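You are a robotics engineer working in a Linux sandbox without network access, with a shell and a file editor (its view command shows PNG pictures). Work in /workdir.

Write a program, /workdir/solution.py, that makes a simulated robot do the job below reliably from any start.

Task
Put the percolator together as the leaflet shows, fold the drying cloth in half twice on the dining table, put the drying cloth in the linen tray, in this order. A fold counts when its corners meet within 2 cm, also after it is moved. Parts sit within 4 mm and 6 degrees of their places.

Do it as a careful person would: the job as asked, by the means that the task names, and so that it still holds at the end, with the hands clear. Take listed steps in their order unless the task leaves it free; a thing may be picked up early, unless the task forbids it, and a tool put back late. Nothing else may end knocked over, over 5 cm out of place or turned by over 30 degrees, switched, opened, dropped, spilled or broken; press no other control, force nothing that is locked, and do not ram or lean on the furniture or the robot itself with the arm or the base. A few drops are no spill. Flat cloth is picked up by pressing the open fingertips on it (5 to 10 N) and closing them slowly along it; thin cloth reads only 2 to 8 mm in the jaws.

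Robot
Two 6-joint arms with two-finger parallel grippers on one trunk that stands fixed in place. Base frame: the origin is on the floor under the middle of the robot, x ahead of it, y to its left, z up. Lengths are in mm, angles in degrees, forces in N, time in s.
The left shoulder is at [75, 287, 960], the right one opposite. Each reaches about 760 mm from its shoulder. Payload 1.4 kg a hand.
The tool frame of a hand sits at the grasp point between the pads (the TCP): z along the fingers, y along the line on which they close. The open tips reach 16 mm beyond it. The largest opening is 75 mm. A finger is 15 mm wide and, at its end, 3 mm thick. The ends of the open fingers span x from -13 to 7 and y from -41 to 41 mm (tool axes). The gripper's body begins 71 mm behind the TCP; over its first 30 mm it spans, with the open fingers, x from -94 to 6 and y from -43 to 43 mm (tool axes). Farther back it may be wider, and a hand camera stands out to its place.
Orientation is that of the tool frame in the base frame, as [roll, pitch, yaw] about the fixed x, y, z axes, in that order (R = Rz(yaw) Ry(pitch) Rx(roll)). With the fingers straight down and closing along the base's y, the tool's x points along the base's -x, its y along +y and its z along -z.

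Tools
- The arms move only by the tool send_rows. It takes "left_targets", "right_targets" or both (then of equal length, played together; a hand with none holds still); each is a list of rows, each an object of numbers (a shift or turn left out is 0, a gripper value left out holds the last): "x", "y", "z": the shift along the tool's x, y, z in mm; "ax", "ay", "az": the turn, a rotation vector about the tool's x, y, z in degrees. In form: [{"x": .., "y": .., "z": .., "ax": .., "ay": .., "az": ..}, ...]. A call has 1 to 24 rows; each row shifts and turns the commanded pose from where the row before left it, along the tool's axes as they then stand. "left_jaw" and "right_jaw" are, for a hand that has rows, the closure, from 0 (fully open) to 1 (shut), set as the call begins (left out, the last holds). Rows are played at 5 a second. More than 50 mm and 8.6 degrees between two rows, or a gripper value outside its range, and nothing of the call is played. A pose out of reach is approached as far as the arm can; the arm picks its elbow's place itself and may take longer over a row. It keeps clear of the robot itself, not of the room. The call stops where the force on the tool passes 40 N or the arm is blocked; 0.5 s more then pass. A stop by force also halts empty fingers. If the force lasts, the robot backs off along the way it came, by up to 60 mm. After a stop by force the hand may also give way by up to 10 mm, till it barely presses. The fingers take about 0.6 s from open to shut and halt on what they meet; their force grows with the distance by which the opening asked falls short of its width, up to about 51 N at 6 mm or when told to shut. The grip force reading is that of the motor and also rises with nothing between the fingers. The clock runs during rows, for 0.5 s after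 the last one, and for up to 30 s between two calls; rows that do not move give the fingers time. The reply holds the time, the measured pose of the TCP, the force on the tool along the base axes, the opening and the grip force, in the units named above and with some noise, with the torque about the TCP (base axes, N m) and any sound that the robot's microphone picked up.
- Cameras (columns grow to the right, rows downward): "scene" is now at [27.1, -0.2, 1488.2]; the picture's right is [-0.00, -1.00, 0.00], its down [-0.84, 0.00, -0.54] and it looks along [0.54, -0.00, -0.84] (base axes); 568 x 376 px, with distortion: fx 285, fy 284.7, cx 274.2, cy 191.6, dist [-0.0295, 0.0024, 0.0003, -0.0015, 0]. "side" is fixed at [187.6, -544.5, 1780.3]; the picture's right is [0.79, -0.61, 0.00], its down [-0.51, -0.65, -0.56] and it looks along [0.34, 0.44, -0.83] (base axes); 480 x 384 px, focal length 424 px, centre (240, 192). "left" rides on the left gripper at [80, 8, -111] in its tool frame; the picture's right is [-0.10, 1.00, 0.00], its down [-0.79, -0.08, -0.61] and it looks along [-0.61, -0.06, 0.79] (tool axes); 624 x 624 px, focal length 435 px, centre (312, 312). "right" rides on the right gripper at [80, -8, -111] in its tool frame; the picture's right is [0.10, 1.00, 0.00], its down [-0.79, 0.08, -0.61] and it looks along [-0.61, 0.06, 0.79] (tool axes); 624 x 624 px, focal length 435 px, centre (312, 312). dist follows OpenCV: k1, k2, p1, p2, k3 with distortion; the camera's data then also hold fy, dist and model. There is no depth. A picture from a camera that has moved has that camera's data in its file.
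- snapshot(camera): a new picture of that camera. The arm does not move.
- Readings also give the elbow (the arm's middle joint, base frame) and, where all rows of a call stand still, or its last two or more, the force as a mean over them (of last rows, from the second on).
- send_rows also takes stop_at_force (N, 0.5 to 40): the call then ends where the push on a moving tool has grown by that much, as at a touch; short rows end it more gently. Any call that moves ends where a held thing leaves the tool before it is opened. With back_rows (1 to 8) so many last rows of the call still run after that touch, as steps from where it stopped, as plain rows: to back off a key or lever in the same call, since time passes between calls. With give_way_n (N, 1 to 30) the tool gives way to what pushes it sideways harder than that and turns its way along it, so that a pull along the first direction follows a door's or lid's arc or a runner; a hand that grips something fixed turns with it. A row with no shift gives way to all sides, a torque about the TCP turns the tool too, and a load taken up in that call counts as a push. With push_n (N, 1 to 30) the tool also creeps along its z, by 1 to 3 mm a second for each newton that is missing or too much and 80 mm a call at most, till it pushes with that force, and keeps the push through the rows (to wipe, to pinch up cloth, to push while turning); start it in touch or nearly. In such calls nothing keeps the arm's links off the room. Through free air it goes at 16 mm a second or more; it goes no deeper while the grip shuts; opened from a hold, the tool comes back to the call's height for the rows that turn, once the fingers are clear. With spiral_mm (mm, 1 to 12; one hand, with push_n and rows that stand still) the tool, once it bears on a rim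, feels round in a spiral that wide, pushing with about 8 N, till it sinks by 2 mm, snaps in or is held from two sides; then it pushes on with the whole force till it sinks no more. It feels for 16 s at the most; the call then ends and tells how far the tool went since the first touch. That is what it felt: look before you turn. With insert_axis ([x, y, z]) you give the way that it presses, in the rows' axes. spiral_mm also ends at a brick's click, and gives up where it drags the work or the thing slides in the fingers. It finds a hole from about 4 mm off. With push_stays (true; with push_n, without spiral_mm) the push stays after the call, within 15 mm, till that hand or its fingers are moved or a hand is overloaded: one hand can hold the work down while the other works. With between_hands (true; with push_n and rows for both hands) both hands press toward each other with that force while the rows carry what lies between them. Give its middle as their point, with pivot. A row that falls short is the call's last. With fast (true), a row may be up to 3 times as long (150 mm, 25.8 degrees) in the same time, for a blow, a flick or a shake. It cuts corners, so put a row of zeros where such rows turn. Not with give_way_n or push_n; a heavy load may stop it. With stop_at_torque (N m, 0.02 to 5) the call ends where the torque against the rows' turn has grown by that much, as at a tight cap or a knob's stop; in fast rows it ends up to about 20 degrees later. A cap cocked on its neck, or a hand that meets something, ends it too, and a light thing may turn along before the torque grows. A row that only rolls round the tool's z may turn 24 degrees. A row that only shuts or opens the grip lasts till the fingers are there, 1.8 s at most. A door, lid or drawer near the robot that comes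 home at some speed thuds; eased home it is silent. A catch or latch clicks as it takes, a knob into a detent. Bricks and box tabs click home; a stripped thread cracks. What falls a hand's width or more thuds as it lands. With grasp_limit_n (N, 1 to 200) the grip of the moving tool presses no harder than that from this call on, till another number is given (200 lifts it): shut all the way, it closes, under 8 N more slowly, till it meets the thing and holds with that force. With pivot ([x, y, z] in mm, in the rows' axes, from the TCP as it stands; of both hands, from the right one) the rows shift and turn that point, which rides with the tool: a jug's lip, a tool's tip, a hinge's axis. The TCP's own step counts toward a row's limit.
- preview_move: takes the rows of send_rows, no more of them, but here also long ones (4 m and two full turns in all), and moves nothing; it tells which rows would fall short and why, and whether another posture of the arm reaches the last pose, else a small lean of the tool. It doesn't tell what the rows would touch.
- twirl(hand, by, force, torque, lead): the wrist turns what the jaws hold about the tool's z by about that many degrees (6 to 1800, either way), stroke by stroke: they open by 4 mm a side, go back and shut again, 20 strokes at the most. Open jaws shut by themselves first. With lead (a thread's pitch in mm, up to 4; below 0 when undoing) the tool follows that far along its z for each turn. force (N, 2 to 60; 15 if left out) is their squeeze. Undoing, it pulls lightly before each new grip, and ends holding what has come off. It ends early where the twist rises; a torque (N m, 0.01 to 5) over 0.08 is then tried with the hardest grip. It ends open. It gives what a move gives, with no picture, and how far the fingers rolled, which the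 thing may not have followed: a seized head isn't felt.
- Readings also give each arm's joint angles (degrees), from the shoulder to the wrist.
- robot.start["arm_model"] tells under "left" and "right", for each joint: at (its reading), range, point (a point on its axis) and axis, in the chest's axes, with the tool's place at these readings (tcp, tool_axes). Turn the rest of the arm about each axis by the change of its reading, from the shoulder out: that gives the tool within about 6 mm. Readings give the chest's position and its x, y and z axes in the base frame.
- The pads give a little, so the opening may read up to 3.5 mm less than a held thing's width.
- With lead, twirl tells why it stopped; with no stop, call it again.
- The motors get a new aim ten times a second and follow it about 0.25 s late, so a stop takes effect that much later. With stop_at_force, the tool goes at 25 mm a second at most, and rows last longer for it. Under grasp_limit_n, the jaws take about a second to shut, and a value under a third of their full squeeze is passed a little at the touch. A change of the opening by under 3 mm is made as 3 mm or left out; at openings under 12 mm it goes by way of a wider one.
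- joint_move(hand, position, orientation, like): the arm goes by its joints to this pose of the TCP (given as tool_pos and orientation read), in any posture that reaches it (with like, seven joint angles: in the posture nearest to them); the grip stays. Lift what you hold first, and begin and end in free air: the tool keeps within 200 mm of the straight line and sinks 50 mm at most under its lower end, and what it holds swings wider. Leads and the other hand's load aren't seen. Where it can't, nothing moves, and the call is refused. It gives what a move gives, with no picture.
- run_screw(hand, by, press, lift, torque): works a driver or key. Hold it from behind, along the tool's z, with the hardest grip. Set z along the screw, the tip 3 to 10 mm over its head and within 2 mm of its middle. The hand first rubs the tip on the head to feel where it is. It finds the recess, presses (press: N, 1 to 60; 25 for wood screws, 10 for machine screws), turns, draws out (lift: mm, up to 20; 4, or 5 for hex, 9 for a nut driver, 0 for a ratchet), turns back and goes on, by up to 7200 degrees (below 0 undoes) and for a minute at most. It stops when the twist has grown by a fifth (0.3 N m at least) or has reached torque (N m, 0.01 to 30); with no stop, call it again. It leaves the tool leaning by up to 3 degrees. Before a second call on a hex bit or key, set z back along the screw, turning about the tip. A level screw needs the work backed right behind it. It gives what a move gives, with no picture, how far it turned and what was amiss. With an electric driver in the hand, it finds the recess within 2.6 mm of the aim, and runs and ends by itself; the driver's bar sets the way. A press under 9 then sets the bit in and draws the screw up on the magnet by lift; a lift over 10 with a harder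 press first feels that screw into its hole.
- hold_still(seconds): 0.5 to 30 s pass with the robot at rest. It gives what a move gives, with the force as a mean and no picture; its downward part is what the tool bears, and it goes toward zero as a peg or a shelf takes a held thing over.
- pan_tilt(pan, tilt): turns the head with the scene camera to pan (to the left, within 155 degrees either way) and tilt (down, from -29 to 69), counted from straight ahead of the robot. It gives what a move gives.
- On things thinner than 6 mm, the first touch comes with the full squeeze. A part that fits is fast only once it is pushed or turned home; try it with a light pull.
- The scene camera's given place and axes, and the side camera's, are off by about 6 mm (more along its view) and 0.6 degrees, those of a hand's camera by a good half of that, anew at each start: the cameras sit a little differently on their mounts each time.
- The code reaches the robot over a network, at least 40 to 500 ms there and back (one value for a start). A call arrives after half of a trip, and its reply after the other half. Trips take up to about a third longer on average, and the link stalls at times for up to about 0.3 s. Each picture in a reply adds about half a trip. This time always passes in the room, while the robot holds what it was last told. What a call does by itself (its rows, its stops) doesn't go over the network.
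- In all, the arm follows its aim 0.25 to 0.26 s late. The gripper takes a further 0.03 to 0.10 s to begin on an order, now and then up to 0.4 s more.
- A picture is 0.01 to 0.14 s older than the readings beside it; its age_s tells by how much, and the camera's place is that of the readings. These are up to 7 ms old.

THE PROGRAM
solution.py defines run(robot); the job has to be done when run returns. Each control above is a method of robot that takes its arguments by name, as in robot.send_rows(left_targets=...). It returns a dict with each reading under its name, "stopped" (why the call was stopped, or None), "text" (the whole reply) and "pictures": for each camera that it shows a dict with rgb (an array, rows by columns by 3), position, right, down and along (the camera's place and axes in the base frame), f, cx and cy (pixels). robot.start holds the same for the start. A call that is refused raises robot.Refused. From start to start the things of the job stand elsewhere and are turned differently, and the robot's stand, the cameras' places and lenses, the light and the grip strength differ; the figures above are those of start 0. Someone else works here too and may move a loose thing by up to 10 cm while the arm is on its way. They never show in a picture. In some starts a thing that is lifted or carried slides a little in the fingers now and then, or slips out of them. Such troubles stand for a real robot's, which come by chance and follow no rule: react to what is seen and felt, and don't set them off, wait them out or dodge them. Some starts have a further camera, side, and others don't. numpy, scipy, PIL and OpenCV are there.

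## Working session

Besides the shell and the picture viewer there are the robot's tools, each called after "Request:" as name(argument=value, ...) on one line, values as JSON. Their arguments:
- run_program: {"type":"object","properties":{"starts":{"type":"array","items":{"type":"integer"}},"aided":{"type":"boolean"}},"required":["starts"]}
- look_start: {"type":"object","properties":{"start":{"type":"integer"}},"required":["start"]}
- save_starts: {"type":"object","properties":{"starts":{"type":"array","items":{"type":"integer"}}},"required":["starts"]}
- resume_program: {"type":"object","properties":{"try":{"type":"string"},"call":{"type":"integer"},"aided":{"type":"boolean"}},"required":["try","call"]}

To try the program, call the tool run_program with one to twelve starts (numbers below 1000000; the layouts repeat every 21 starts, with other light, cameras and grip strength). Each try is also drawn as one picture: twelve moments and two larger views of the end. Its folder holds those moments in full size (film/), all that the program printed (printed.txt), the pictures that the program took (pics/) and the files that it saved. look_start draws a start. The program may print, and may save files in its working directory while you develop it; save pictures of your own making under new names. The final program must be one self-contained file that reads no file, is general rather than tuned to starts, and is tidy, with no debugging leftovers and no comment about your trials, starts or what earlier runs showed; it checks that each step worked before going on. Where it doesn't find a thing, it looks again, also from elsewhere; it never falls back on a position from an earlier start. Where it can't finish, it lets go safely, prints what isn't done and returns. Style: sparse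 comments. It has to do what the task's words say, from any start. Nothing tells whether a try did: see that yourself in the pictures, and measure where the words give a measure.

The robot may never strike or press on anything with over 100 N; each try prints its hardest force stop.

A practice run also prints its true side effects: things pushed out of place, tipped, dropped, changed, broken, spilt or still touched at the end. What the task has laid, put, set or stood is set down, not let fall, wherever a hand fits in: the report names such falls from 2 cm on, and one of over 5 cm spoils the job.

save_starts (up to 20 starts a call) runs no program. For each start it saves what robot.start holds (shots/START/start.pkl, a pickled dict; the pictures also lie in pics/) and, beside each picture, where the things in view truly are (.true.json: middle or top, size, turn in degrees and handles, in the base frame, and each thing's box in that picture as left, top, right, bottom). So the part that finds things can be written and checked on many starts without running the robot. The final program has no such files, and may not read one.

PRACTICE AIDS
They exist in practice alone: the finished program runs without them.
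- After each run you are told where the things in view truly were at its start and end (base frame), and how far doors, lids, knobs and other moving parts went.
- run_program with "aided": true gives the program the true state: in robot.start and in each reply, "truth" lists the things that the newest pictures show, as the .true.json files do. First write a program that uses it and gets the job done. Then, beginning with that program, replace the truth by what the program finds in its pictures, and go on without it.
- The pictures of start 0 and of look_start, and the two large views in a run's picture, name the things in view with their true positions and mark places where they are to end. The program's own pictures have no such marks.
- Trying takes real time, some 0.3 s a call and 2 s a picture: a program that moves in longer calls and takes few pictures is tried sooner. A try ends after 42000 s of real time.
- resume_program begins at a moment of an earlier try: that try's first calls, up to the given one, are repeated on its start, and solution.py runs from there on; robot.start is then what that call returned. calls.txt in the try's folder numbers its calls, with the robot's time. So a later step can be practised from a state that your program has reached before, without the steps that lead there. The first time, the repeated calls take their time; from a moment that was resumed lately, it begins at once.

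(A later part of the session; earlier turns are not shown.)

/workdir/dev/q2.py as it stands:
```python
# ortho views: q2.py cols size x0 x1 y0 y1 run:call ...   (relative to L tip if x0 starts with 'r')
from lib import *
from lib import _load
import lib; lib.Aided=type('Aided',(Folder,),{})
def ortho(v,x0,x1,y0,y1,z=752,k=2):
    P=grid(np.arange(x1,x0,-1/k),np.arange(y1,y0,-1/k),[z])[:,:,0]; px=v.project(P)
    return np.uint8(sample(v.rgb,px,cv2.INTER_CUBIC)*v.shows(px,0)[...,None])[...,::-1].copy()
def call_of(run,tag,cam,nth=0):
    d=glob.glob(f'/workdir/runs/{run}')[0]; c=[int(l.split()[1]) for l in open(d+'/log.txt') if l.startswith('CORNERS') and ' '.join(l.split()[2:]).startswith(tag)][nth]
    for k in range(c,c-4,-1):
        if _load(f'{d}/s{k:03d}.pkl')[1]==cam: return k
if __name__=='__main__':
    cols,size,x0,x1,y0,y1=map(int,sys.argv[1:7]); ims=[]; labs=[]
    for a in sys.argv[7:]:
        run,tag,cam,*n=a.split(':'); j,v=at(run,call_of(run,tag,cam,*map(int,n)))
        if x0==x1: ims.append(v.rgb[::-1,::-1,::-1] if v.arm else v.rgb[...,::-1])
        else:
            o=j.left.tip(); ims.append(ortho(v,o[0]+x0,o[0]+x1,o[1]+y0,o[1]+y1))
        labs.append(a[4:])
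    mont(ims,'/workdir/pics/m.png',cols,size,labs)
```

```bash
cd /workdir/dev && wc -l src/* && cat src/g_fold.py
```

```text
   251 src/a_core.py
    69 src/a_debug.py
   559 src/b_vision.py
   110 src/c_room.py
   106 src/d_drive.py
   204 src/e_find.py
   297 src/f_assemble.py
   356 src/g_fold.py
    36 src/y_run.py
  1988 total


class Folder(Assembler):
    """Folds the cloth with both hands and lays it in the tray."""

    def reach(self, goals, step=22.0, **options):
        """Fingertips to their places, straight and in step; a hand leans where it must."""
        ends = {arm: arm.reading_for(*arm.stance(*goal)) for arm, goal in goals.items()}
        count = max(len(between(arm.aim, end, step)) for arm, end in ends.items())
        return self.play({arm: between(arm.aim, end, step, count=count) for arm, end in ends.items()}, **options)

    def press(self, arms, drop, force):
        """Lower the fingertips by drop and press them down, without tilting the hands."""
        paths = {}
        for arm in arms:
            (shift, turn), touch = arm.lead(-force * UP), (arm.aim[0] - drop * UP, arm.aim[1])
            paths[arm] = between(arm.aim, touch, 7) + between(touch, (touch[0] + shift, turn @ touch[1]), 20, count=3)
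        self.play(paths, rest=2)

    def squeeze(self, arms, width, rest, **options):
        closures = {arm.side + "_jaw": float(1 - width / 75) for arm in arms}
        return self.play({arm: [] for arm in arms}, rest, **closures, **options)

    def outlooks(self):
        """Pictures of the whole table, from more and more places."""
        for arm in self.arms.values():
            self.park(arm)
        yield self.view("scene")
        if "side" in self.robot.start["pictures"]:
            yield self.view("side")
        for pan, tilt in ((25, 55), (-10, 50), (5, 60)):
            self.take(self.robot.pan_tilt(pan=pan, tilt=tilt))
            self.belief.loosen(["scene"], [1, 1, 1] + [0.2 * DEG] * 3)
            yield self.view("scene")

    def find_cloth(self):
        tray_seen = cloth_seen = False
        for view in self.outlooks():
            tray_seen = tray_seen or self.find_furniture(view)
            points = view.cloth()
            points = points[(np.abs(points - [450, 50, TABLE]) < [320, 480, 10]).all(1)]
            if len(points) > 1500 and not cloth_seen:
                points = points[norm(points - np.median(points, 0)) < 290]
                middle, size, yaw = cv2.minAreaRect(np.float32(points[:, :2]))
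                self.cloth.put(middle, (yaw + 90 * (size[0] > size[1]) + 90) % 180 - 90, 8)
                match = self.cloth.fit(view, self.covers(view))
                cloth_seen = (np.abs(np.sort(size) - 2 * Cloth.HALF) < 45).all()
                LOG("cloth", len(points), middle, size, match, self.belief["cloth"])  #D
            if tray_seen and cloth_seen:
                return
        raise Trouble("the tray was not found" if cloth_seen else "the cloth was not found lying flat")

    def sight_cloth(self, arm):
        """Look at the cloth, which must still be where it was."""
        view = self.view(arm.side)
        match = self.cloth.fit(view, self.covers(view))
        strays = self.cloth.strays(view)
        LOG("  cloth", arm.side, match, strays, self.belief["cloth"][:2], self.belief["cloth"][2] / DEG)  #D
        SHOW(self, view, [self.cloth], {"cloth": match})  #D
        if match < 0.4 or strays > 0.02:
            raise Trouble("the cloth is not where it was")

    def pinch_stance(self, arm):
        """How far from the middle this hand pinches the cloth, and its tool axes there."""
        p, R = self.cloth.pose()
        spans, swings, leans = grid(np.arange(156, 105, -8), np.arange(-10, 11, 5), np.arange(-15, 16, 5)).reshape(-1, 3).T
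        axes = facing(heading(R[:, 1]) + swings, leans)
        tips = p - arm.mirror * spans[:, None] * R[:, 1]
        q, miss = arm.solve(tips - 16 * axes[..., 2] + np.reshape([0, 20, 45], (3, 1, 1)) * UP, axes)
        gap = self.room.clearance(arm, q, 62, table=50).min(0)
        cost = 200 * (miss.max(0) > 0.5) + 5 * np.maximum(12 - gap, 0) + 0.3 * (156 - spans) + 3.2 * np.abs(swings) + 0.5 * np.abs(leans)
        k = cost.argmin()
        LOG("pinch", arm.side, spans[k], swings[k], leans[k], gap[k], cost[k])  #D
        return spans[k], axes[k]

    def require_hold(self, *arms, least=1.2):
        if not all(least < arm.width < 2.7 * least for arm in arms):
            raise Trouble("the fingers do not hold the cloth")

    def pinch(self, fussy):
        """Both hands take up the cloth by its middle line."""
        hands, cloth, stances = (self.left, self.right), self.cloth, {}

        def goals(height):
            return {arm: (cloth.at(PAR("px", (0, 3))[arm.mirror > 0], -arm.mirror * span, height), R) for arm, (span, R) in stances.items()}

        self.squeeze(hands, PAR("w", 62), 2)
        self.travel(self.left, *self.left.stance(cloth.at(40, 0, 200), facing(-20, 10)))
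        self.sight_cloth(self.left)
        for arm in hands:
            stances[arm] = self.pinch_stance(arm)
            self.travel(arm, *arm.stance(*goals(130)[arm]))
            self.sight_cloth(arm)
        self.reach(goals(18), 15, rest=2)
        for arm in hands:
            self.sight_cloth(arm)
        for arm in hands:
            self.settle(arm, *arm.stance(*goals(18)[arm]))
        self.press(hands, 18, PAR("F", 11))
        LOG("pressed", *[(arm.tip() - goals(0)[arm][0], arm.force, "tilt", round(arm.pose()[1][2, 1] / DEG, 1)) for arm in hands])  #D
        for widths in PAR("stages", ((55, 41), (41, 21), (21, 21))):
            self.play({arm: [] for arm in hands}, 2, left_jaw=1 - widths[0] / 75, right_jaw=1 - widths[1] / 75)
            LOG(" closing", *[(arm.tip() - goals(0)[arm][0], arm.force, "tilt", round(arm.pose()[1][2, 1] / DEG, 1)) for arm in hands])  #D
        self.squeeze(hands, 0, 6, grasp_limit_n=40)
        LOG("pinched", *[(arm.tip() - goals(0)[arm][0], arm.width) for arm in hands])  #D
        self.lean = np.arcsin(self.left.pose()[1][:, 2] @ cloth.pose()[1][:, 1]) / DEG
        flanks = [length for arm in hands for length in cloth.flanks(self.view(arm.side), arm.tip())]
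        CORNERS(self, "pinched", False); LOG("flanks", np.array(flanks), self.lean)  #D
        if PAR("redo", 0): _PAR["redo"] -= 1; flanks = [0]  #D
        if fussy and min(flanks) < 109 or not all(1.2 < arm.width < 3.3 for arm in hands):
            for width in (21, 41, 62, 75):
                self.squeeze(hands, width, 2)
            self.reach(goals(25), 15)
            PICS(self, "spread", "left", "right", look=False)  #D
            raise Trouble("the cloth has not risen in one ridge")

    def fold_once(self):
        """Lift the cloth by its middle and lay it down toward the robot. The left hand keeps its hold."""
        hands = self.left, self.right
        middle, axes = self.cloth.pose()
        holds = {arm: ((arm.tip() - middle) @ axes[:, 1] - PAR("pull", 3) * arm.mirror, axes.T @ arm.pose()[1]) for arm in hands}
        crease = np.array([max(345, self.room.leaflet.foot[0] - 300), np.clip(self.parts["pot"].at()[1] + 309, middle[1] - 10, middle[1] + 45), TABLE])
        for place, R in ((middle + 35 * UP, axes), (middle + 140 * UP, axes), (crease + [170, 0, 140], EYE),
                         (crease + [100, 0, 105], EYE), (crease + 9 * UP, EYE), (crease + 6 * UP, EYE)):
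            self.reach({arm: (place + span * R[:, 1], R @ tool) for arm, (span, tool) in holds.items()}, 25)
            self.require_hold(*hands)
        self.jaws(self.right, 19, rest=5)
        self.nudge(self.right, -50 * self.right.pose()[1][:, 2])
        self.travel(self.right, np.array([250, self.right.tip()[1] - 250, 1000.0]), facing(0, 10))
        PICS(self, "strip", "left", look=False)  #D

    def turn(self):
        """The left hand lifts its end of the strip and turns it over like a page."""
        hold = self.left.tip() * [1, 1, 0] + TABLE * UP
        for shift, yaw, pitch in (([10, 0, 100], 80, 0), ([40, 0, 175], 20, 0), ([70, -20, 180], -50, 0),
                                  ([85, -40, 175], -100, 0), ([85, -40, 183], -100, 20)):
            self.reach({self.left: (hold + shift, facing(yaw, pitch + self.lean))}, 25)
            self.require_hold(self.left)

    def find_flap(self, view, half, guess, height, yaw=0.0, within=60):
        """The free corner of the layer on top, and axes: outward across the stripes, and along them to the crease."""
        xs, ys = guess[:2, None] + [-within, within + 1]
        corner, yaw, score = self.sweep(view, np.float32(view.teal()), self.cloth.flap_marks(half, height), xs, ys, yaw + np.arange(-20, 21, 10), 0.1)
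        LOG("flap", corner, yaw, score)  #D
        if score < 0.55:
            raise Trouble("the cloth does not lie as it should")
        corner, axes, match = self.cloth.fit_flap(view, self.covers(view), half, corner, yaw, height)
        SHOW(self, view, [self.cloth], {"cloth": match})  #D
        return corner, axes

    def held_corner(self):
        """Where the corner stands out of the right hand's jaws, in their plane, from the fingertips."""
        view, (_, R), tip = self.view("left"), self.right.pose(), self.right.tip()
        offsets = grid(np.arange(-20, 70, 0.5), [0], np.arange(-60, 30, 0.5))[:, 0]
        pixels = view.project(tip + offsets @ R.T)
        teal = np.uint8((sample(np.float32(view.teal()), pixels) > 0.5) & view.shows(pixels, 0))
        points = offsets[cv2.morphologyEx(teal, cv2.MORPH_OPEN, np.ones((3, 3))) > 0]
        return points[(points @ [0.7, 0, -0.7]).argmax()] if len(points) > 200 else np.zeros(3)

    def lay(self, corner, axes, held, steps):
        """Both hands carry their end of the strip over the other end; gives the right hand's last goal."""
        yaw = heading(axes[:, 1])
        for l_place, pitch, roll, r_place, tip, turn in steps:
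            R = rot(axes @ [-tip, turn, 0] * DEG) @ facing(yaw - 22, 90, -90)
            goal = corner + axes @ r_place - R @ held * [1, 1, 0], R
            self.reach({self.left: (corner + axes @ l_place, rot(-roll * DEG * axes[:, 1]) @ facing(yaw - 180, pitch + self.lean)), self.right: goal}, 20)
        return goal

    def take_corners(self, corner, axes):
        """The right hand clamps the two corners that hang from the left, and shows them to the left hand's camera."""
        left, right, R = self.left, self.right, facing(80, 63)
        hang, place = (left.tip(), left.pose()[1]), left.tip() + [0, PAR("cy", -54), -84]
        steps = [([-70, 188, 178], 25, 10, [-15, 155, 100], 15, 55), ([-85, 180, 165], 30, 10, [-22, 150, 105], 35, 0)]
        self.jaws(right, 75)
        self.travel(right, *right.stance(place - 90 * level(80) + 10 * UP, R))
        for _ in range(3):
            self.reach({right: (place, R)}, 10)
            self.settle(right, *right.stance(place, R))
            self.jaws(right, 30, rest=2)
            self.jaws(right, 0, rest=6, grasp_limit_n=40)
            change = np.array([-10, 0, 15])
            if right.width > 1.2:
                self.lay(corner, axes, np.zeros(3), steps)
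                held = self.held_corner()
                CORNERS(self, "held", False); LOG("held", held, right.width, *[(c + self.off - right.tip()) @ right.pose()[1] for c in _T.get("cloth", {}).get("own_corners", [])[2:]])  #D
                if 12 < held[0] < 46 and -48 < held[2] < -5:
                    return held
                change = held - [27, 0, -22] if held[0] > 12 else np.array([-22, 0, 0])
                self.lay(corner, axes, np.zeros(3), steps[:1])
                self.reach({left: hang, right: (place, R)}, 20)
            self.jaws(right, 75)
            place = place + R @ change
            self.reach({right: (place - 70 * level(80), R)}, 15)
        raise Trouble("the hanging corners could not be taken")

    def fold_again(self):
        left, right = self.left, self.right
        self.turn()
        corner, axes = self.find_flap(self.view("scene"), 1, left.tip() + [5, -200, 0], 3)
        CORNERS(self, "turned", False); LOG("lying", corner, heading(axes[:, 1]), "hang", np.mean(_T["cloth"]["own_corners"][2:], 0) + self.off - left.tip() if "cloth" in _T else "")  #D
        KEEP(self, "turned")  #D
        held, yaw = self.take_corners(corner, axes), heading(axes[:, 1])
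        goal = self.lay(corner + axes @ [PAR("ax", -3), PAR("ay", -2), 0], axes, held,
                        [([-107, 165, 135], 28, 35, [0, 122, 112], 35, 10), ([-112, 110, 100], 28, 45, [0, 66, 88], 35, 20),
                         ([-112, 65, 50], 28, 45, [0, 20, 42], 35, 22), ([-112, 45, 22], 28, 45, [0, 0, PAR("rz", 18)], 35, 22)])
        self.require_hold(left, right)
        self.jaws(left, 20, rest=5)
        self.nudge(left, axes @ [-15, 0, 30], step=15)
        self.reach({left: (corner + axes @ [-40, 150, 150], facing(yaw - 180, 0))}, left_jaw=0.0)
        self.settle(right, *right.stance(*goal), within=1.5, tries=2)
        PICS(self, "left off", "left", look=False)  #D
        self.jaws(right, 12, rest=5)
        self.nudge(right, 3 * UP - 36 * level(yaw - 23), step=8)
        self.reach({right: (right.tip() + 20 * UP, right.pose()[1])})
        self.reach({right: (corner + axes @ [-40, -10, 90], facing(60, 50, -45))})
        self.flap = corner, axes

    def measure_pack(self):
        """Check the folded cloth from above; gives the length from its corners to the second crease."""
        arm, (corner, axes) = self.left, self.flap
        for _ in range(3):
            if norm(arm.tip() - corner - axes @ [-40, 150, 150]) > 15:
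                self.travel(arm, *arm.stance(corner + axes @ [-40, 150, 150], facing(heading(axes[:, 1]) - 180, 0)))
            view = self.view("left")
            points = (view.cloth(TABLE + 6) - corner) @ axes
            points = points[norm(points - [-70, 95, 0]) < 260]
            if len(points) < 2000:
                raise Trouble("the folded cloth is not where it was")
            shift = axes @ [np.percentile(points[:, 0], 99.5), np.percentile(points[:, 1], 0.5) + 5, 0]
            corner = corner + shift
            LOG("pack shift", shift)  #D
            if norm(shift) < 35:
                break
        self.flap = corner, axes = self.find_flap(view, -1, corner, 7, heading(axes[:, 0]), 12)
        across, along, _ = ((view.cloth(TABLE + 6) - corner) @ axes).T
        band = along[(np.abs(across + 35) < 30) & (np.abs(along - 100) < 160)]
        first, length = np.percentile(band, [0.2, 99.8])
        CORNERS(self, "folded", False); LOG("length", first, length, np.percentile(across[np.abs(along - 20) < 40], [0.2, 99.8]), heading(axes[:, 1]))  #D
        if first < -30 or not 165 < length < 212:
            raise Trouble("the corners of the cloth do not meet")
        return length

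    def overlap(self):
        """How far the cloth reaches in between the left hand's fingers."""
        view, offsets = self.view("left"), grid([-35], np.arange(-26, 26, 0.5), np.arange(-75, 20, 0.5))[0]
        teal = sample(np.float32(view.teal()), view.project(self.left.tip() + offsets @ self.left.pose()[1].T)) > 0.5
        return np.max(-offsets[cv2.morphologyEx(np.uint8(teal), cv2.MORPH_OPEN, np.ones((5, 5))) > 0, 2], initial=0)

    def scoop(self):
        """The right hand pins the cloth while the left slices a finger under the second crease and shuts on it."""
        left, right, length = self.left, self.right, self.measure_pack()
        corner, axes = self.flap
        edge, yaw = corner + axes @ [-PAR("b", 35), length, 0], heading(axes[:, 1]) - 180

        def lower_tip(depth, height, side=0, width=55):
            """The flattest stance that is clear of the tray, with the lower fingertip this far under the crease."""
            R = facing(yaw, np.arange(60.0, 44.0, -3.0), -90)
            tips = edge + axes @ [side, -depth, height] + width / 2 * R[..., 1] * np.sign(R[:, 2:, 1])
            k = np.argmax(np.r_[self.room.clearance(left, left.solve(tips - 16 * R[..., 2], R)[0], width, table=30)[:-1] > 4, True])
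            return tips[k], R[k]

        start = [lower_tip(-12, height) for height in (8, 0)]
        self.jaws(left, 55, rest=1)
        self.travel(left, *left.stance(start[1][0] + 50 * UP, start[1][1]))
        pin = edge + axes @ [PAR("pb", -25), -PAR("pa", 92), 24], facing(70, 45, -90)
        self.jaws(right, 0, rest=1)
        self.travel(right, *right.stance(pin[0] + 20 * UP, pin[1]))
        self.reach({right: pin, left: start[0]}, 10)
        self.settle(right, *right.stance(*pin), within=2, tries=2)
        self.press([right], 16, PAR("pin", 6))
        for extra in (0, 5, -4, 9):
            depth = PAR("d", 42) + extra
            self.reach({left: lower_tip(-12, -5)}, 4)
            for k, reached in enumerate(np.linspace(4, depth, PAR("n", 5))):
                self.reach({left: lower_tip(reached, -5, -45 * (k % 2))}, 6)
            overlap = self.overlap()
            CORNERS(self, "scooped", False); LOG("  at", overlap, (left.tip() - lower_tip(depth, 0)[0]) @ axes, left.force, (right.tip() - corner) @ axes, right.force, np.arccos(-left.pose()[1][2, 2]) / DEG)  #D
            if overlap > PAR("least", 30):
                for width in (32, 24, 16, 8, 3):
                    self.reach({left: lower_tip(depth - 4, PAR("rise", 0.55) * (55 - width) - 5, 0, width)}, 30,
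                               left_jaw=1 - width / 75 if width > 3 else 1.0, grasp_limit_n=40)
                self.jaws(left, 0, rest=4)
                PICS(self, "gripped", "left", look=False); LOG("  grip", left.width)  #D
                if 3.2 < left.width < 8.6:
                    break
            self.reach({left: lower_tip(depth - 15, 12)}, 10, left_jaw=1 - 55 / 75)
            self.reach({left: start[0]}, 10)
        self.nudge(right, axes @ [0, -20, 60], step=15)
        self.require_hold(left, least=3.2)
        self.park(right)
        self.reach({left: (left.tip() * [1, 1, 0] + (TABLE + 70) * UP, facing(yaw, 55, -90))})
        PICS(self, "lifted", "scene", look=False)  #D
        self.require_hold(left, least=3.2)

    def in_tray(self, ahead, aside, height, yaw, pitch, spin=-90):
        """A goal for the fingertips that counts from the middle of the tray, ahead along its length."""
        middle, axes = self.room.tray.pose()
        turn = (heading(axes[:, 0]) + 90) % 180 - 90
        return middle + rot(UP * turn * DEG) @ [ahead, aside, height], facing(turn + yaw, pitch, spin)

    def carry(self):
        """Draw the cloth over the rim and round into the tray, its corners trailing."""
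        arm = self.left
        self.reach({arm: (self.in_tray(PAR("u2", -15), -110, 100, 0, 0)[0], facing(heading(arm.pose()[1][:, 2]), 50, -90))})
        for goal in PAR("path", ((25, -50, 85, -75, 45), (20, 0, 55, -60, 45), (-5, 38, 45, -35, 45), (-40, 54, 25, 0, 45))):
            PICS(self, ("to", *goal[:2]), "scene", look=False)  #D
            self.require_hold(arm, least=3.2)
            self.reach({arm: self.in_tray(*goal)})
        self.put_down()

    def put_down(self):
        """The upper finger pins the cloth to the tray's floor while the lower one swings out from under it."""
        arm = self.left
        for width, pitch, height in ((0, 30, 13), (12, 15, 12), (22, 4, 10), (34, 0, 10), (46, 0, 10), (58, 0, 10)):
            self.reach({arm: self.in_tray(PAR("u", -52) - width / 2, PAR("v", 54), height, PAR("yaw", 4), pitch)}, 10, left_jaw=1 - width / 75)
            LOG("  down", (arm.tip() - self.room.tray.pose()[0]) @ self.in_tray(0, 0, 0, 0, 180, 0)[1], arm.force, arm.width)  #D
        self.nudge(arm, 70 * UP, step=12)
        self.reach({arm: self.in_tray(-50, 0, 160, 0, 0, 0)}, left_jaw=0.0)
        C = PICS(self, "RESULT", "left", look=False); LOG("in tray", (C.mean(0) + self.off - self.room.tray.pose()[0]) @ self.in_tray(0, 0, 0, 0, 180, 0)[1] if C is not None else "", _T.get("cloth", {}).get("top_z"))  #D

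    def release_cloth(self):
        """Bring down what the fingers hold of the cloth, open them and draw them away."""
        holding = [arm for arm in self.arms.values() if 1.2 < arm.width < 13 and not arm.load]
        if holding:
            drop = min(arm.tip()[2] - TABLE - 18 - 30 * (self.room.distance(arm.tip() * [1, 1, 0] + (TABLE + 20) * UP) < 40) for arm in holding)
            if drop > 12:
                self.play({arm: between(arm.aim, (arm.aim[0] - drop * UP, arm.aim[1]), 20) for arm in holding}, stop_at_force=15)
        for arm in self.arms.values():
            if arm in holding:
                self.jaws(arm, 62 if arm.pose()[1][2, 2] < -0.9 else 20, rest=5)
            if arm in holding or arm.tip()[2] < TABLE + 60:
                self.nudge(arm, 15 * UP - 50 * arm.pose()[1][:, 2], step=15)
                self.nudge(arm, 40 * UP)

    def fold(self):
        for left_over in range(4, -1, -1):
            self.find_cloth()
            self.off = (self.cloth.at(0, 0, 0) - np.mean(_T["cloth"]["own_corners"], 0)) * [1, 1, 0] if "cloth" in _T else 0; C0 = np.mean(_T["cloth"]["own_corners"], 0) if "cloth" in _T else 0; KEEP(self, "flat")  #D
            try:
                self.pinch(fussy=left_over > 1)
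                self.off = (self.cloth.at(0, 0, 0) - C0) * [1, 1, 0]  #D
                self.fold_once()
                break
            except Trouble as trouble:
                LOG("TROUBLE", trouble)  #D
                if not left_over:
                    raise trouble
                self.release_cloth()
        if PAR("stop", 0) == 1: raise Trouble("stop")  #D
        self.fold_again()
        KEEP(self, "folded")  #D

    def stow(self):
        self.scoop()
        KEEP(self, "scooped")  #D
        self.carry()
```

```bash
cd /workdir && ls; ls dev | head -100; cat cl.sh par.sh; X="^flanks|^cloth |^  cloth" ./cl.sh 104_start102 104_start103 104_start118 2>&1 | head -150
```

```text
cl.sh
dev
ev.sh
lg.sh
par.sh
pics
runs
shots
solution.py
start0
tt.py
vv.py
ba.pkl
base0.py
build.py
c1.py
cams0.pkl
cams_0.pkl
cams_1.pkl
cams_11.pkl
cams_19.pkl
cams_2.pkl
cams_3.pkl
cams_4.pkl
cams_7.pkl
cv.py
e1.py
e100.py
e101.py
e102.py
e103.py
e104.py
e2.py
e3.py
e4.py
e5.py
ed.py
f1.py
f2.py
f3.py
f4.py
f5.py
f6.py
f7.py
f8.py
fr.py
g1.py
g2.py
g_fold_095.bak
g_fold_099.bak
hc.py
hp.py
hv.sh
kin.py
layouts.json
lib.py
log.txt
mont.py
mv.py
old_g_fold_093.py
ortho.py
p0.py
p1.py
p10.py
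p11.py
p12.py
p13.py
p14.py
p15.py
p16.py
p2.py
p3.py
p4.py
p5.py
p6.py
p7.py
p8.py
p9.py
q1.py
q10.py
q11.py
q12.py
q13.py
q14.py
q15.py
q16.py
q17.py
q18.py
q19.py
q2.py
q20.py
q3.py
q4.py
q5.py
q6.py
q7.py
q8.py
q9.py
queue.json
rv.py
rv.sh
src
src_103
sv.py
sv.sh
t1.py
t10.py
t2.py
t3.py
t4.py
t5.py
t6.py
#!/bin/bash
# cloth log of the given run dirs; X = extra pattern
for d in "$@"; do echo "== $d"; grep -E "^PAR|^CORNERS|GAVE|STOP|SHORT|TROUBLE|${X:-zzzz}" runs/$d/log.txt | grep -vE "${V:-zzzz}" | sed -E 's/^CORNERS //; s/  */ /g; s/\. / /g; s/\.\]/]/g; s/\[ /[/g; s/, / /g' | sed -E "${S:-s/ L \[.*//}" | cut -c1-${W:-150}; done
#!/bin/bash
rm -rf /workdir/dev/taken; mkdir /workdir/dev/taken; python3 -c "
import json,sys; json.dump(eval(sys.argv[1]),open('/workdir/dev/queue.json','w'))" "$1"
== 104_start102
PAR 18 {'fake': 1 'redo': 1 'stop': 1}
cloth 3307 461.40191650390625 -6.5906219482421875 398.9020690917969 255.1208953857422 0.71 [447.73 -11.57 -0.05]
 cloth left 0.99 0.0 [448.69 -12.49] -2.8
 cloth left 0.98 0.0 [448.45 -12.46] -2.73
 cloth right 1.0 0.0 [448.48 -12.21] -2.69
 cloth left 0.99 0.0 [448.5 -12.17] -2.68
 cloth right 1.0 0.0 [448.65 -11.87] -2.63
45 pinched spread 472 O [556 -218 1] rel [[-237 7 0] [21 402 0] [-218 409 0]] 43 [-239 7 0]
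flanks [120.01 113.99 119.41 116.59] 0.21
SHORT left hand out of reach approached as far as the arm can: row 1 (row 1: the arm can't take that pose from this posture; short by 0.0 mm and 5.0 d
52 spread spread 489 O [553 -225 1] rel [[-269 22 0] [42 400 0] [-233 420 0]] 43 [-275 20 0]
TROUBLE the cloth has not risen in one ridge
cloth 2964 453.83502197265625 -10.019973754882812 398.4047546386719 246.1396484375 0.21 [453.84 -10.02 -0.09]
 cloth left 0.99 0.0 [434.8 -11.24] -6.15
 cloth left 0.59 0.0 [436.55 -12.65] -6.24
 cloth right 0.43 0.0 [436.55 -12.65] -6.24
 cloth left 0.6 0.0 [436.82 -12.72] -6.21
 cloth right 0.53 0.0 [437.05 -12.18] -6.21
81 pinched spread 456 O [538 -212 1] rel [[-206 7 0] [25 400 0] [-173 409 0]] 43 [-198 9 0]
flanks [105.83 93.17 102.14 102.86] -0.7
88 spread spread 464 O [553 -210 1] rel [[-251 19 0] [18 397 0] [-200 407 0]] 43 [-218 10 0]
TROUBLE the cloth has not risen in one ridge
cloth 2565 444.4952087402344 -7.153228759765625 391.2446594238281 216.9021759033203 0.3 [444.5 -7.15 -0.09]
cloth 2092 450.0855712890625 -17.51922607421875 379.8682556152344 216.5514373779297 0.3 [450.09 -17.52 -0.11]
cloth 2953 447.6534729003906 -12.304580688476562 390.8680725097656 219.609130859375 0.32 [447.65 -12.3 -0.11]
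cloth 2771 445.8251953125 -10.69000244140625 392.53924560546875 215.16917419433594 0.31 [445.83 -10.69 -0.12]
cloth 2498 445.9493408203125 -9.687728881835938 389.05450439453125 218.45265197753906 0.17 [445.95 -9.69 -0.1 ]
GAVE UP the cloth was not found lying flat
== 104_start103
PAR 19 {'fake': 1 'redo': 1 'stop': 1}
cloth 2854 465.03564453125 -65.12010192871094 256.5245056152344 398.4774475097656 0.6 [452.08 -71.75 0.02]
 cloth left 1.0 0.0 [452.14 -71.7 ] 1.28
 cloth left 1.0 0.0 [452.11 -71.72] 1.34
 cloth right 0.98 0.0 [452.55 -71.14] 1.36
 cloth left 1.0 0.0 [452.66 -71.37] 1.34
 cloth right 1.0 0.0 [452.88 -71.41] 1.37
53 pinched spread 470 O [577 -268 1] rel [[-236 -11 0] [-11 402 0] [-248 391 0]] 43 [-237 -11 0]
flanks [120.65 116.35 119.41 116.59] -5.88
60 spread spread 487 O [608 -263 1] rel [[-279 -17 1] [-27 400 0] [-292 383 0]] 43 [-265 -17 0]
TROUBLE the cloth has not risen in one ridge
cloth 2535 472.9342956542969 -67.62071228027344 247.04922485351562 395.8173828125 0.25 [472.93 -67.62 0.03]
 cloth left 1.0 0.0 [457.5 -72.17] 3.22
 cloth left 0.44 0.0 [457.5 -72.17] 3.22
 cloth right 0.73 0.0 [458.24 -71.67] 3.11
 cloth left 0.43 0.0 [458.24 -71.67] 3.11
 cloth right 0.97 0.0 [458.42 -71.67] 3.14
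91 pinched spread 456 O [581 -260 1] rel [[-212 -15 0] [-24 400 0] [-218 387 0]] 43 [-194 -13 0]
flanks [103.63 134.37 118.76 96.24] -15.51
98 spread spread 475 O [602 -264 1] rel [[-242 -13 0] [-8 400 0] [-275 380 0]] 43 [-267 -20 0]
TROUBLE the cloth has not risen in one ridge
cloth 2373 472.8756103515625 -69.51895141601562 234.7636260986328 398.04144287109375 0.28 [472.88 -69.52 0.08]
cloth 3035 482.6060791015625 -60.014495849609375 233.90426635742188 405.36981201171875 0.41 [482.61 -60.01 0.07]
cloth 2995 475.0214538574219 -72.80943298339844 236.73471069335938 403.40423583984375 0.29 [475.02 -72.81 0.08]
 cloth left 1.0 0.0 [449.86 -70.12] 0.4
 cloth left 0.31 0.0 [449.86 -70.12] 0.4
TROUBLE the cloth is not where it was
cloth 2999 471.2818908691406 -72.5125732421875 235.86172485351562 401.82275390625 0.29 [471.28 -72.51 0.08]
cloth 3034 482.6060791015625 -60.014495849609375 233.90426635742188 405.36981201171875 0.41 [482.61 -60.01 0.07]
cloth 2999 471.7771911621094 -72.47389221191406 234.8680419921875 401.82275390625 0.3 [471.78 -72.47 0.08]
cloth 2537 468.9676818847656 -68.64822387695312 232.4385986328125 397.9772033691406 0.28 [468.97 -68.65 0.08]
cloth 2416 470.85162353515625 -71.3609619140625 232.85897827148438 398.1317138671875 0.24 [470.85 -71.36 0.08]
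GAVE UP the cloth was not found lying flat
== 104_start118
PAR 13 {'fake': 1 'redo': 1 'stop': 1}
cloth 3207 437.78826904296875 -78.89985656738281 400.1926574707031 277.1128845214844 0.71 [432.94 -85.76 -0.04]
 cloth left 1.0 0.0 [432.72 -85.86] -2.5
 cloth left 0.99 0.0 [432.92 -86.5 ] -2.51
 cloth right 0.99 0.0 [433.04 -86.03] -2.51
 cloth left 1.0 0.0 [433.17 -86.62] -2.54
 cloth right 1.0 0.0 [433.33 -86.48] -2.51
47 pinched spread 471 O [540 -292 1] rel [[-236 7 0] [21 402 0] [-217 409 0]] 43 [-238 7 0]
flanks [120.36 116.64 119.83 116.17] -10.26
54 spread spread 491 O [549 -287 1] rel [[-277 4 0] [9 403 0] [-261 404 0]] 43 [-270 1 0]
TROUBLE the cloth has not risen in one ridge
cloth 3157 426.06231689453125 -80.86781311035156 264.4066162109375 405.0867004394531 0.53 [418.36 -85.28 -0.01]
 cloth left 0.99 0.0 [418.01 -84.87] -0.89
 cloth left 0.45 0.0 [418.01 -84.87] -0.89
 cloth right 0.73 0.0 [418.09 -84.29] -0.96
 cloth left 0.46 0.0 [418.09 -84.29] -0.96
 cloth right 0.98 0.0 [418.09 -84.07] -0.99
83 pinched spread 458 O [521 -288 1] rel [[-214 0 0] [6 402 0] [-197 402 0]] 43 [-203 0 0]
flanks [103.49 100.51 107.69 106.31] -15.75
90 spread spread 481 O [539 -289 1] rel [[-242 -3 0] [23 398 0] [-251 396 0]] 43 [-274 -2 0]
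TROUBLE the cloth has not risen in one ridge
cloth 2868 420.8564147949219 -80.67344665527344 265.7745666503906 397.97576904296875 0.26 [420.86 -80.67 0 ]
 cloth left 0.98 0.0 [411.96 -81.84] -2.96
 cloth left 0.52 0.0 [412.18 -83.42] -3.1
 cloth right 0.43 0.0 [412.18 -83.42] -3.1
 cloth left 0.49 0.0 [412.18 -83.42] -3.1
 cloth right 0.49 0.0 [412.18 -83.42] -3.1
123 pinched spread 458 O [503 -276 1] rel [[-206 1 0] [17 401 0] [-184 402 0]] 43 [-201 1 0]
flanks [106.53 96.47 105.63 104.37] -10.1
130 spread spread 471 O [531 -274 1] rel [[-261 4 0] [-8 401 0] [-244 397 0]] 43 [-236 -4 0]
TROUBLE the cloth has not risen in one ridge
cloth 2846 415.12664794921875 -81.56199645996094 244.40850830078125 396.32049560546875 0.35 [415.13 -81.56 0.04]
 cloth left 0.95 0.0 [396.51 -84.45] 0.37
 cloth left 0.34 0.0 [396.51 -84.45] 0.37
TROUBLE the cloth is not where it was
cloth 2841 415.1260986328125 -81.40547180175781 244.784912109375 395.6400146484375 0.38 [415.13 -81.41 0.03]
 cloth left 0.95 0.0 [396.94 -84.71] 0.33
 cloth left 0.33 0.0 [396.94 -84.71] 0.33
TROUBLE the cloth is not where it was
GAVE UP the cloth is not where it was
```

```bash
cd /workdir/dev && cat q5.py; cat src/a_debug.py; python3 q5.py 3 420 104_start102:spread:left 104_start103:spread:left 104_start118:spread:left 104_start102:spread:right 104_start103:spread:right 104_start118:spread:right; ls /workdir/pics | head -30
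```

```text
# q5.py cols size run:tag:cam ... ; scene pictures are cropped round the left tip
from q2 import *
cols,size=map(int,sys.argv[1:3]); ims=[]; labs=[]
for a in sys.argv[3:]:
    run,tag,cam,*n=a.split(':'); j,v=at(run,call_of(run,tag,cam,*map(int,n)))
    if v.arm: im=v.rgb[::-1,::-1,::-1]
    else:
        P=(np.mean(j.T['cloth']['own_corners'],0)+j.left.tip())/2; c=v.project(P); h=170*v.f/norm(P-v.pose()[0])
        im=sample(v.rgb,c+grid(np.linspace(-h,h,size),np.linspace(-h,h,size))[...,::-1],cv2.INTER_CUBIC)[...,::-1].copy()
    ims.append(im); labs.append(a[4:])
mont(ims,'/workdir/pics/m.png',cols,size,labs)
np.set_printoptions(suppress=True,precision=2,linewidth=200,legacy='1.25')  #D
_LOG=[None,0,0]  #D
def LOG(*a,level=1):  #D
    if _LOG[0] is None: _LOG[0]=open('log.txt','a')  #D
    print(*[round(float(x),2) if isinstance(x,(float,np.floating)) else (' '.join(str(y) for y in x) if isinstance(x,tuple) else x) for x in a],file=_LOG[0],flush=True)  #D
def SHOW(job,view,parts,matches):  #D
    im=view.rgb[...,::-1].copy()  #D
    for b in parts:  #D
        if b.known:  #D
            o=Outline(view,b,job.covers(view))  #D
            for x in (o.projected()[0] if len(o.points) else []): cv2.circle(im,tuple(np.int32(x*16)),6,(0,0,255) if (matches.get(b.name) or 0)>MATCH else (255,0,255),-1,shift=4)  #D
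    _LOG[1]=_LOG[2]; cv2.imwrite(f'v{_LOG[1]:03d}.jpg',im,[1,92])  #D
    LOG(f'  v{_LOG[1]}',view.name,' '.join(f'{k}:{v:.2f}' for k,v in matches.items() if v is not None))  #D
_T={}  #D
_NAMES={'coffee pot':'pot','pump stem':'stem','copper spring':'spring','coffee filter cup':'cup','spreader plate':'plate','coffee pot lid':'lid','amber knob':'knob','drying cloth':'cloth','linen tray':'tray'}  #D
def NOTE(reply):  #D
    _LOG[2]+=1  #D
    for t in reply.get('truth') or []: _T.setdefault(_NAMES.get(t['name'],t['name']),{}).update(t)  #D
def TRUE(name,ref=None):  #D
    if 'centre' not in _T.get(name,{}) or ref and 'centre' not in _T.get(ref,{}): return ''  #D
    t=_T[name]; return str((np.r_[t['centre'][:2],t['foot_top_z'][0]-750]-(np.r_[_T[ref]['centre'][:2],0] if ref else 0)).tolist())+' tilt '+str(t.get('tilt'))  #D
def _classes():  #D
    import sys,types  #D
    m=sys.modules['sol']=types.ModuleType('sol')  #D
    for k,v in list(globals().items()):  #D
        if isinstance(v,type) and v.__module__ in(Belief.__module__,'sol',Part.__module__,Trouble.__module__) and v.__module__!='builtins' or isinstance(v,type) and k in('Belief','Arm','Shape','Part','Tray','Cloth','Flat','Leaflet','Fingers','View','Room','Job','Assembler','Folder','Aided','Drag'): setattr(m,k,v)  #D
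    for k,v in vars(m).items():  #D
        if isinstance(v,type): v.__module__='sol'  #D
def _dump(obj,path):  #D
    import pickle; _classes(); ids={id(s):n for n,s in SHAPES.items()}  #D
    class P(pickle.Pickler):  #D
        def persistent_id(self,o): return ids.get(id(o))  #D
    P(open(path,'wb')).dump(obj)  #D
def _load(path):  #D
    import pickle; _classes()  #D
    class U(pickle.Unpickler):  #D
        def persistent_load(self,n): return SHAPES[n]  #D
    return U(open(path,'rb')).load()  #D
def KEEP(job,name):  #D
    d={k:v for k,v in vars(job).items() if k not in('robot','reply')}  #D
    if d.get('scene'): d['scene'].maps={}  #D
    _dump((d,_LOG[1:]),f'k{_LOG[2]}_{name}.pkl'); LOG('KEEP',name,'call',_LOG[2])  #D
def STATE(job,camera,picture):  #D
    d={k:v for k,v in vars(job).items() if k not in('robot','reply','scene')}; _dump((d,camera,{k:v for k,v in picture.items() if k!='rgb'},dict(_T)),f's{_LOG[2]:03d}.pkl')  #D
def AGAIN(cls,robot,path):  #D
    j=cls.__new__(cls); d,_LOG[1:]=_load(path); vars(j).update(d); j.robot=robot  #D
    for n,p in j.parts.items(): p.shape=SHAPES[n]  #D
    for f in j.fingers.values(): f.__init__(f.arm)  #D
    return j  #D
def CORNERS(job,tag,look=True):  #D
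    if look: job.view('scene')  #D
    if 'own_corners' not in _T.get('cloth',{}): return  #D
    C=np.array(_T['cloth']['own_corners'],float); D=C[[0,2,3]]-C[1]  #D
    LOG('CORNERS',_LOG[2],tag,'spread',int(max(norm(a-b) for a in C for b in C)+.5),'O',(C[1]+getattr(job,'off',0)-[0,0,750]).round(),'rel',D.astype(int).tolist(),'43',(C[3]-C[2]).astype(int).tolist(),'L',(job.left.tip()-[0,0,750]).round(),job.left.width,'R',(job.right.tip()-[0,0,750]).round(),job.right.width); return C  #D
def PICS(job,tag,*cams,look=True):  #D
    for c in cams: job.view(c)  #D
    return CORNERS(job,tag,look)  #D
_PAR={}  #D
def PAR(name,value): return _PAR.get(name,value)  #D
def NEXTPAR(robot,key=None):  #D
    import json,os  #D
    if key is None:  #D
        C=[np.mean(t['own_corners'],0) for t in robot.start.get('truth') or [] if t['name']=='drying cloth']  #D
        key=int(np.argmin(norm(np.array(json.load(open('/workdir/dev/layouts.json')))-C[0][:2]))) if C else '*'  #D
    Q=json.load(open('/workdir/dev/queue.json')); q=Q.get(str(key),Q.get('*',[{}]))  #D
    for k in range(999):  #D
        try: os.close(os.open(f'/workdir/dev/taken/{key if str(key) in Q else 0}_{k}',os.O_CREAT|os.O_EXCL)); break  #D
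        except FileExistsError: pass  #D
    _PAR.update(Q.get('all',{})); _PAR.update(q[k%len(q)]); LOG('PAR',key,str(_PAR))  #D
a.png
l.png
m.png
m0.png
m1.png
```

View /workdir/pics/m.png

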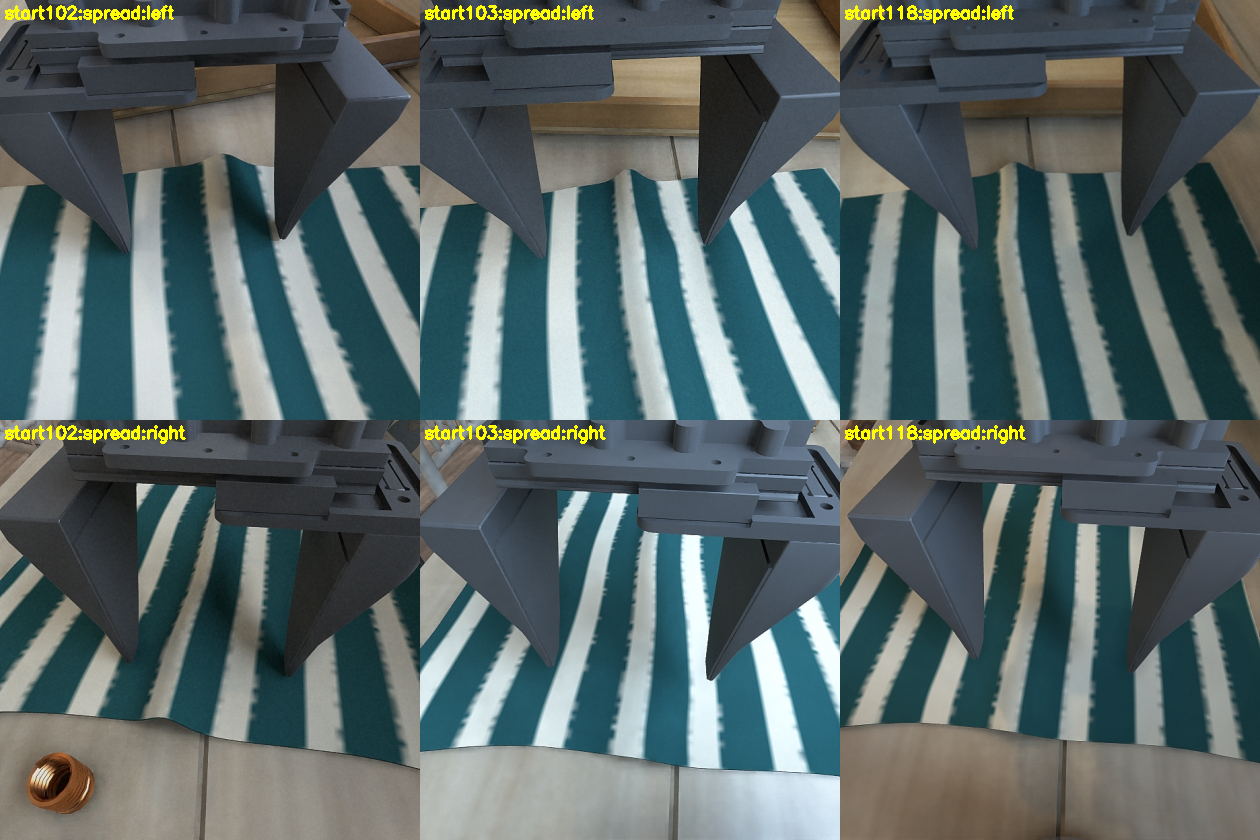

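```bash
cd /workdir/dev && cat q2.py | head -40; python3 q5.py 3 420 104_start102:pinched:left:0 104_start102:pinched:left:1 104_start102:pinched:right:1 104_start103:pinched:left:1 104_start103:pinched:right:1 104_start118:pinched:left:1; cd ..; W=200 X="^flanks|^pressed|^ closing|^pinched" ./cl.sh 104_start118 | head -30;  ./cl.sh 103_start118
```

```text
# ortho views: q2.py cols size x0 x1 y0 y1 run:call ...   (relative to L tip if x0 starts with 'r')
from lib import *
from lib import _load
import lib; lib.Aided=type('Aided',(Folder,),{})
def ortho(v,x0,x1,y0,y1,z=752,k=2):
    P=grid(np.arange(x1,x0,-1/k),np.arange(y1,y0,-1/k),[z])[:,:,0]; px=v.project(P)
    return np.uint8(sample(v.rgb,px,cv2.INTER_CUBIC)*v.shows(px,0)[...,None])[...,::-1].copy()
def call_of(run,tag,cam,nth=0):
    d=glob.glob(f'/workdir/runs/{run}')[0]; c=[int(l.split()[1]) for l in open(d+'/log.txt') if l.startswith('CORNERS') and ' '.join(l.split()[2:]).startswith(tag)][nth]
    for k in range(c,c-4,-1):
        if _load(f'{d}/s{k:03d}.pkl')[1]==cam: return k
if __name__=='__main__':
    cols,size,x0,x1,y0,y1=map(int,sys.argv[1:7]); ims=[]; labs=[]
    for a in sys.argv[7:]:
        run,tag,cam,*n=a.split(':'); j,v=at(run,call_of(run,tag,cam,*map(int,n)))
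        if x0==x1: ims.append(v.rgb[::-1,::-1,::-1] if v.arm else v.rgb[...,::-1])
        else:
            o=j.left.tip(); ims.append(ortho(v,o[0]+x0,o[0]+x1,o[1]+y0,o[1]+y1))
        labs.append(a[4:])
    mont(ims,'/workdir/pics/m.png',cols,size,labs)
== 104_start118
PAR 13 {'fake': 1 'redo': 1 'stop': 1}
pressed [0.19 1.83 -0.71] [-0.3 0.5 12.6] tilt 0.1 [0.08 0.76 1.24] [1.8 0.3 12.4] tilt -0.1
 closing [-0.14 0.83 -1.03] [-0.3 0 11.4] tilt 0.1 [-3.03 -0.24 1.17] [-0.3 0.8 13.1] tilt 0.6
 closing [0.18 0.66 -0.91] [0.3 1.1 11.2] tilt 0.0 [-2.78 -1.1 1.19] [0.3 -0.5 12.6] tilt 0.5
 closing [-0.41 -0.73 -0.9 ] [-0.7 -0.1 11.6] tilt 0.2 [-2.78 -1.1 1.19] [-0.8 1.2 13.1] tilt 0.5
pinched [0.54 -0.41 -1.02] 2.2 [-2.78 -1.47 1.2 ] 2.2
47 pinched spread 471 O [540 -292 1] rel [[-236 7 0] [21 402 0] [-217 409 0]] 43 [-238 7 0]
flanks [120.36 116.64 119.83 116.17] -10.26
54 spread spread 491 O [549 -287 1] rel [[-277 4 0] [9 403 0] [-261 404 0]] 43 [-270 1 0]
TROUBLE the cloth has not risen in one ridge
pressed [-0.17 1.74 -0.44] [-2.9 0.9 12.9] tilt 0.4 [0.3 0.72 1.79] [-0.2 0.1 12.3] tilt 0.3
 closing [0.05 -0.02 -0.49] [-1.7 1.5 11.1] tilt 0.4 [-2.17 0.01 1.85] [-1.8 1 12.6] tilt 0.5
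 closing [1.82 -0.59 -0.37] [-0.4 1.8 11.8] tilt 0.3 [-2.36 -0.49 1.87] [-1.2 1.2 12.1] tilt 0.5
 closing [1.81 -1.14 -0.55] [0 0.5 12 ] tilt -0.1 [-2.36 -0.39 1.87] [-0.1 0.6 12.8] tilt 0.5
pinched [2.39 -1.65 -0.6 ] 2.5 [-2.65 -0.68 1.47] 2.2
83 pinched spread 458 O [521 -288 1] rel [[-214 0 0] [6 402 0] [-197 402 0]] 43 [-203 0 0]
flanks [103.49 100.51 107.69 106.31] -15.75
90 spread spread 481 O [539 -289 1] rel [[-242 -3 0] [23 398 0] [-251 396 0]] 43 [-274 -2 0]
TROUBLE the cloth has not risen in one ridge
pressed [0.53 2.01 -0.32] [0.3 0.8 12 ] tilt -0.0 [1.64 1.82 2.22] [0.8 0.5 11.2] tilt -0.1
 closing [-0.35 1.09 -0.68] [-1.4 1.6 11.7] tilt 0.2 [-0.49 1.25 1.83] [0.3 0.6 10.4] tilt 0.6
 closing [0.5 1.13 -0.45] [-0.7 0.8 12 ] tilt 0.1 [-0.41 1.07 1.91] [-0.2 -0.7 11.2] tilt 0.6
 closing [0.69 1.12 -0.34] [-0.1 0.8 12 ] tilt 0.1 [-0.31 1.08 1.91] [0 0.4 10.1] tilt 0.6
pinched [0.66 0.5 -0.47] 2.5 [-0.29 1.41 1.92] 2.2
123 pinched spread 458 O [503 -276 1] rel [[-206 1 0] [17 401 0] [-184 402 0]] 43 [-201 1 0]
flanks [106.53 96.47 105.63 104.37] -10.1
130 spread spread 471 O [531 -274 1] rel [[-261 4 0] [-8 401 0] [-244 397 0]] 43 [-236 -4 0]
TROUBLE the cloth has not risen in one ridge
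TROUBLE the cloth is not where it was
== 103_start118
PAR 13 {}
233 pinched spread 470 O [530 -282 1] rel [[-220 -3 0] [39 389 0] [-198 399 0]] 43 [-237 10 0]
244 strip spread 402 O [452 -257 3] rel [[15 -8 -2] [29 394 0] [21 393 -2]] 43 [-8 -1 -2]
250 turned spread 152 O [425 -138 3] rel [[15 -10 -2] [-19 115 78] [8 104 77]] 43 [27 -11 -1]
262 held spread 192 O [426 -138 3] rel [[14 -10 -2] [28 117 118] [30 120 138]] 43 [2 3 20]
272 left off spread 41 O [430 -138 3] rel [[10 -10 -2] [-17 -3 18] [-13 -4 32]] 43 [4 -1 14]
277 folded spread 22 O [430 -138 3] rel [[10 -10 -2] [-12 -7 1] [-4 -8 2]] 43 [8 -1 1]
290 scooped spread 22 O [430 -138 3] rel [[10 -10 -2] [-12 -7 1] [-4 -8 2]] 43 [8 -1 1]
297 gripped spread 20 O [431 -137 3] rel [[9 -9 -2] [-11 -7 1] [-3 -8 2]] 43 [8 -1 1]
302 lifted spread 21 O [446 -114 3] rel [[9 -9 -2] [-12 -8 1] [-4 -7 2]] 43 [8 1 1]
304 to 25 -50 spread 21 O [487 78 3] rel [[10 -8 -2] [-11 -10 1] [-4 -6 2]] 43 [7 4 1]
306 to 20 0 spread 21 O [539 107 3] rel [[11 -6 -2] [-9 -11 0] [-3 -7 1]] 43 [6 4 1]
308 to -5 38 spread 18 O [571 153 31] rel [[11 -2 -1] [-4 -12 -2] [0 -7 3]] 43 [4 5 5]
310 to -40 54 spread 17 O [588 234 10] rel [[9 1 -2] [2 -14 1] [3 -9 2]] 43 [1 5 1]
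320 RESULT spread 16 O [572 330 10] rel [[6 5 -2] [10 -10 1] [6 -4 2]] 43 [-4 6 1]
```

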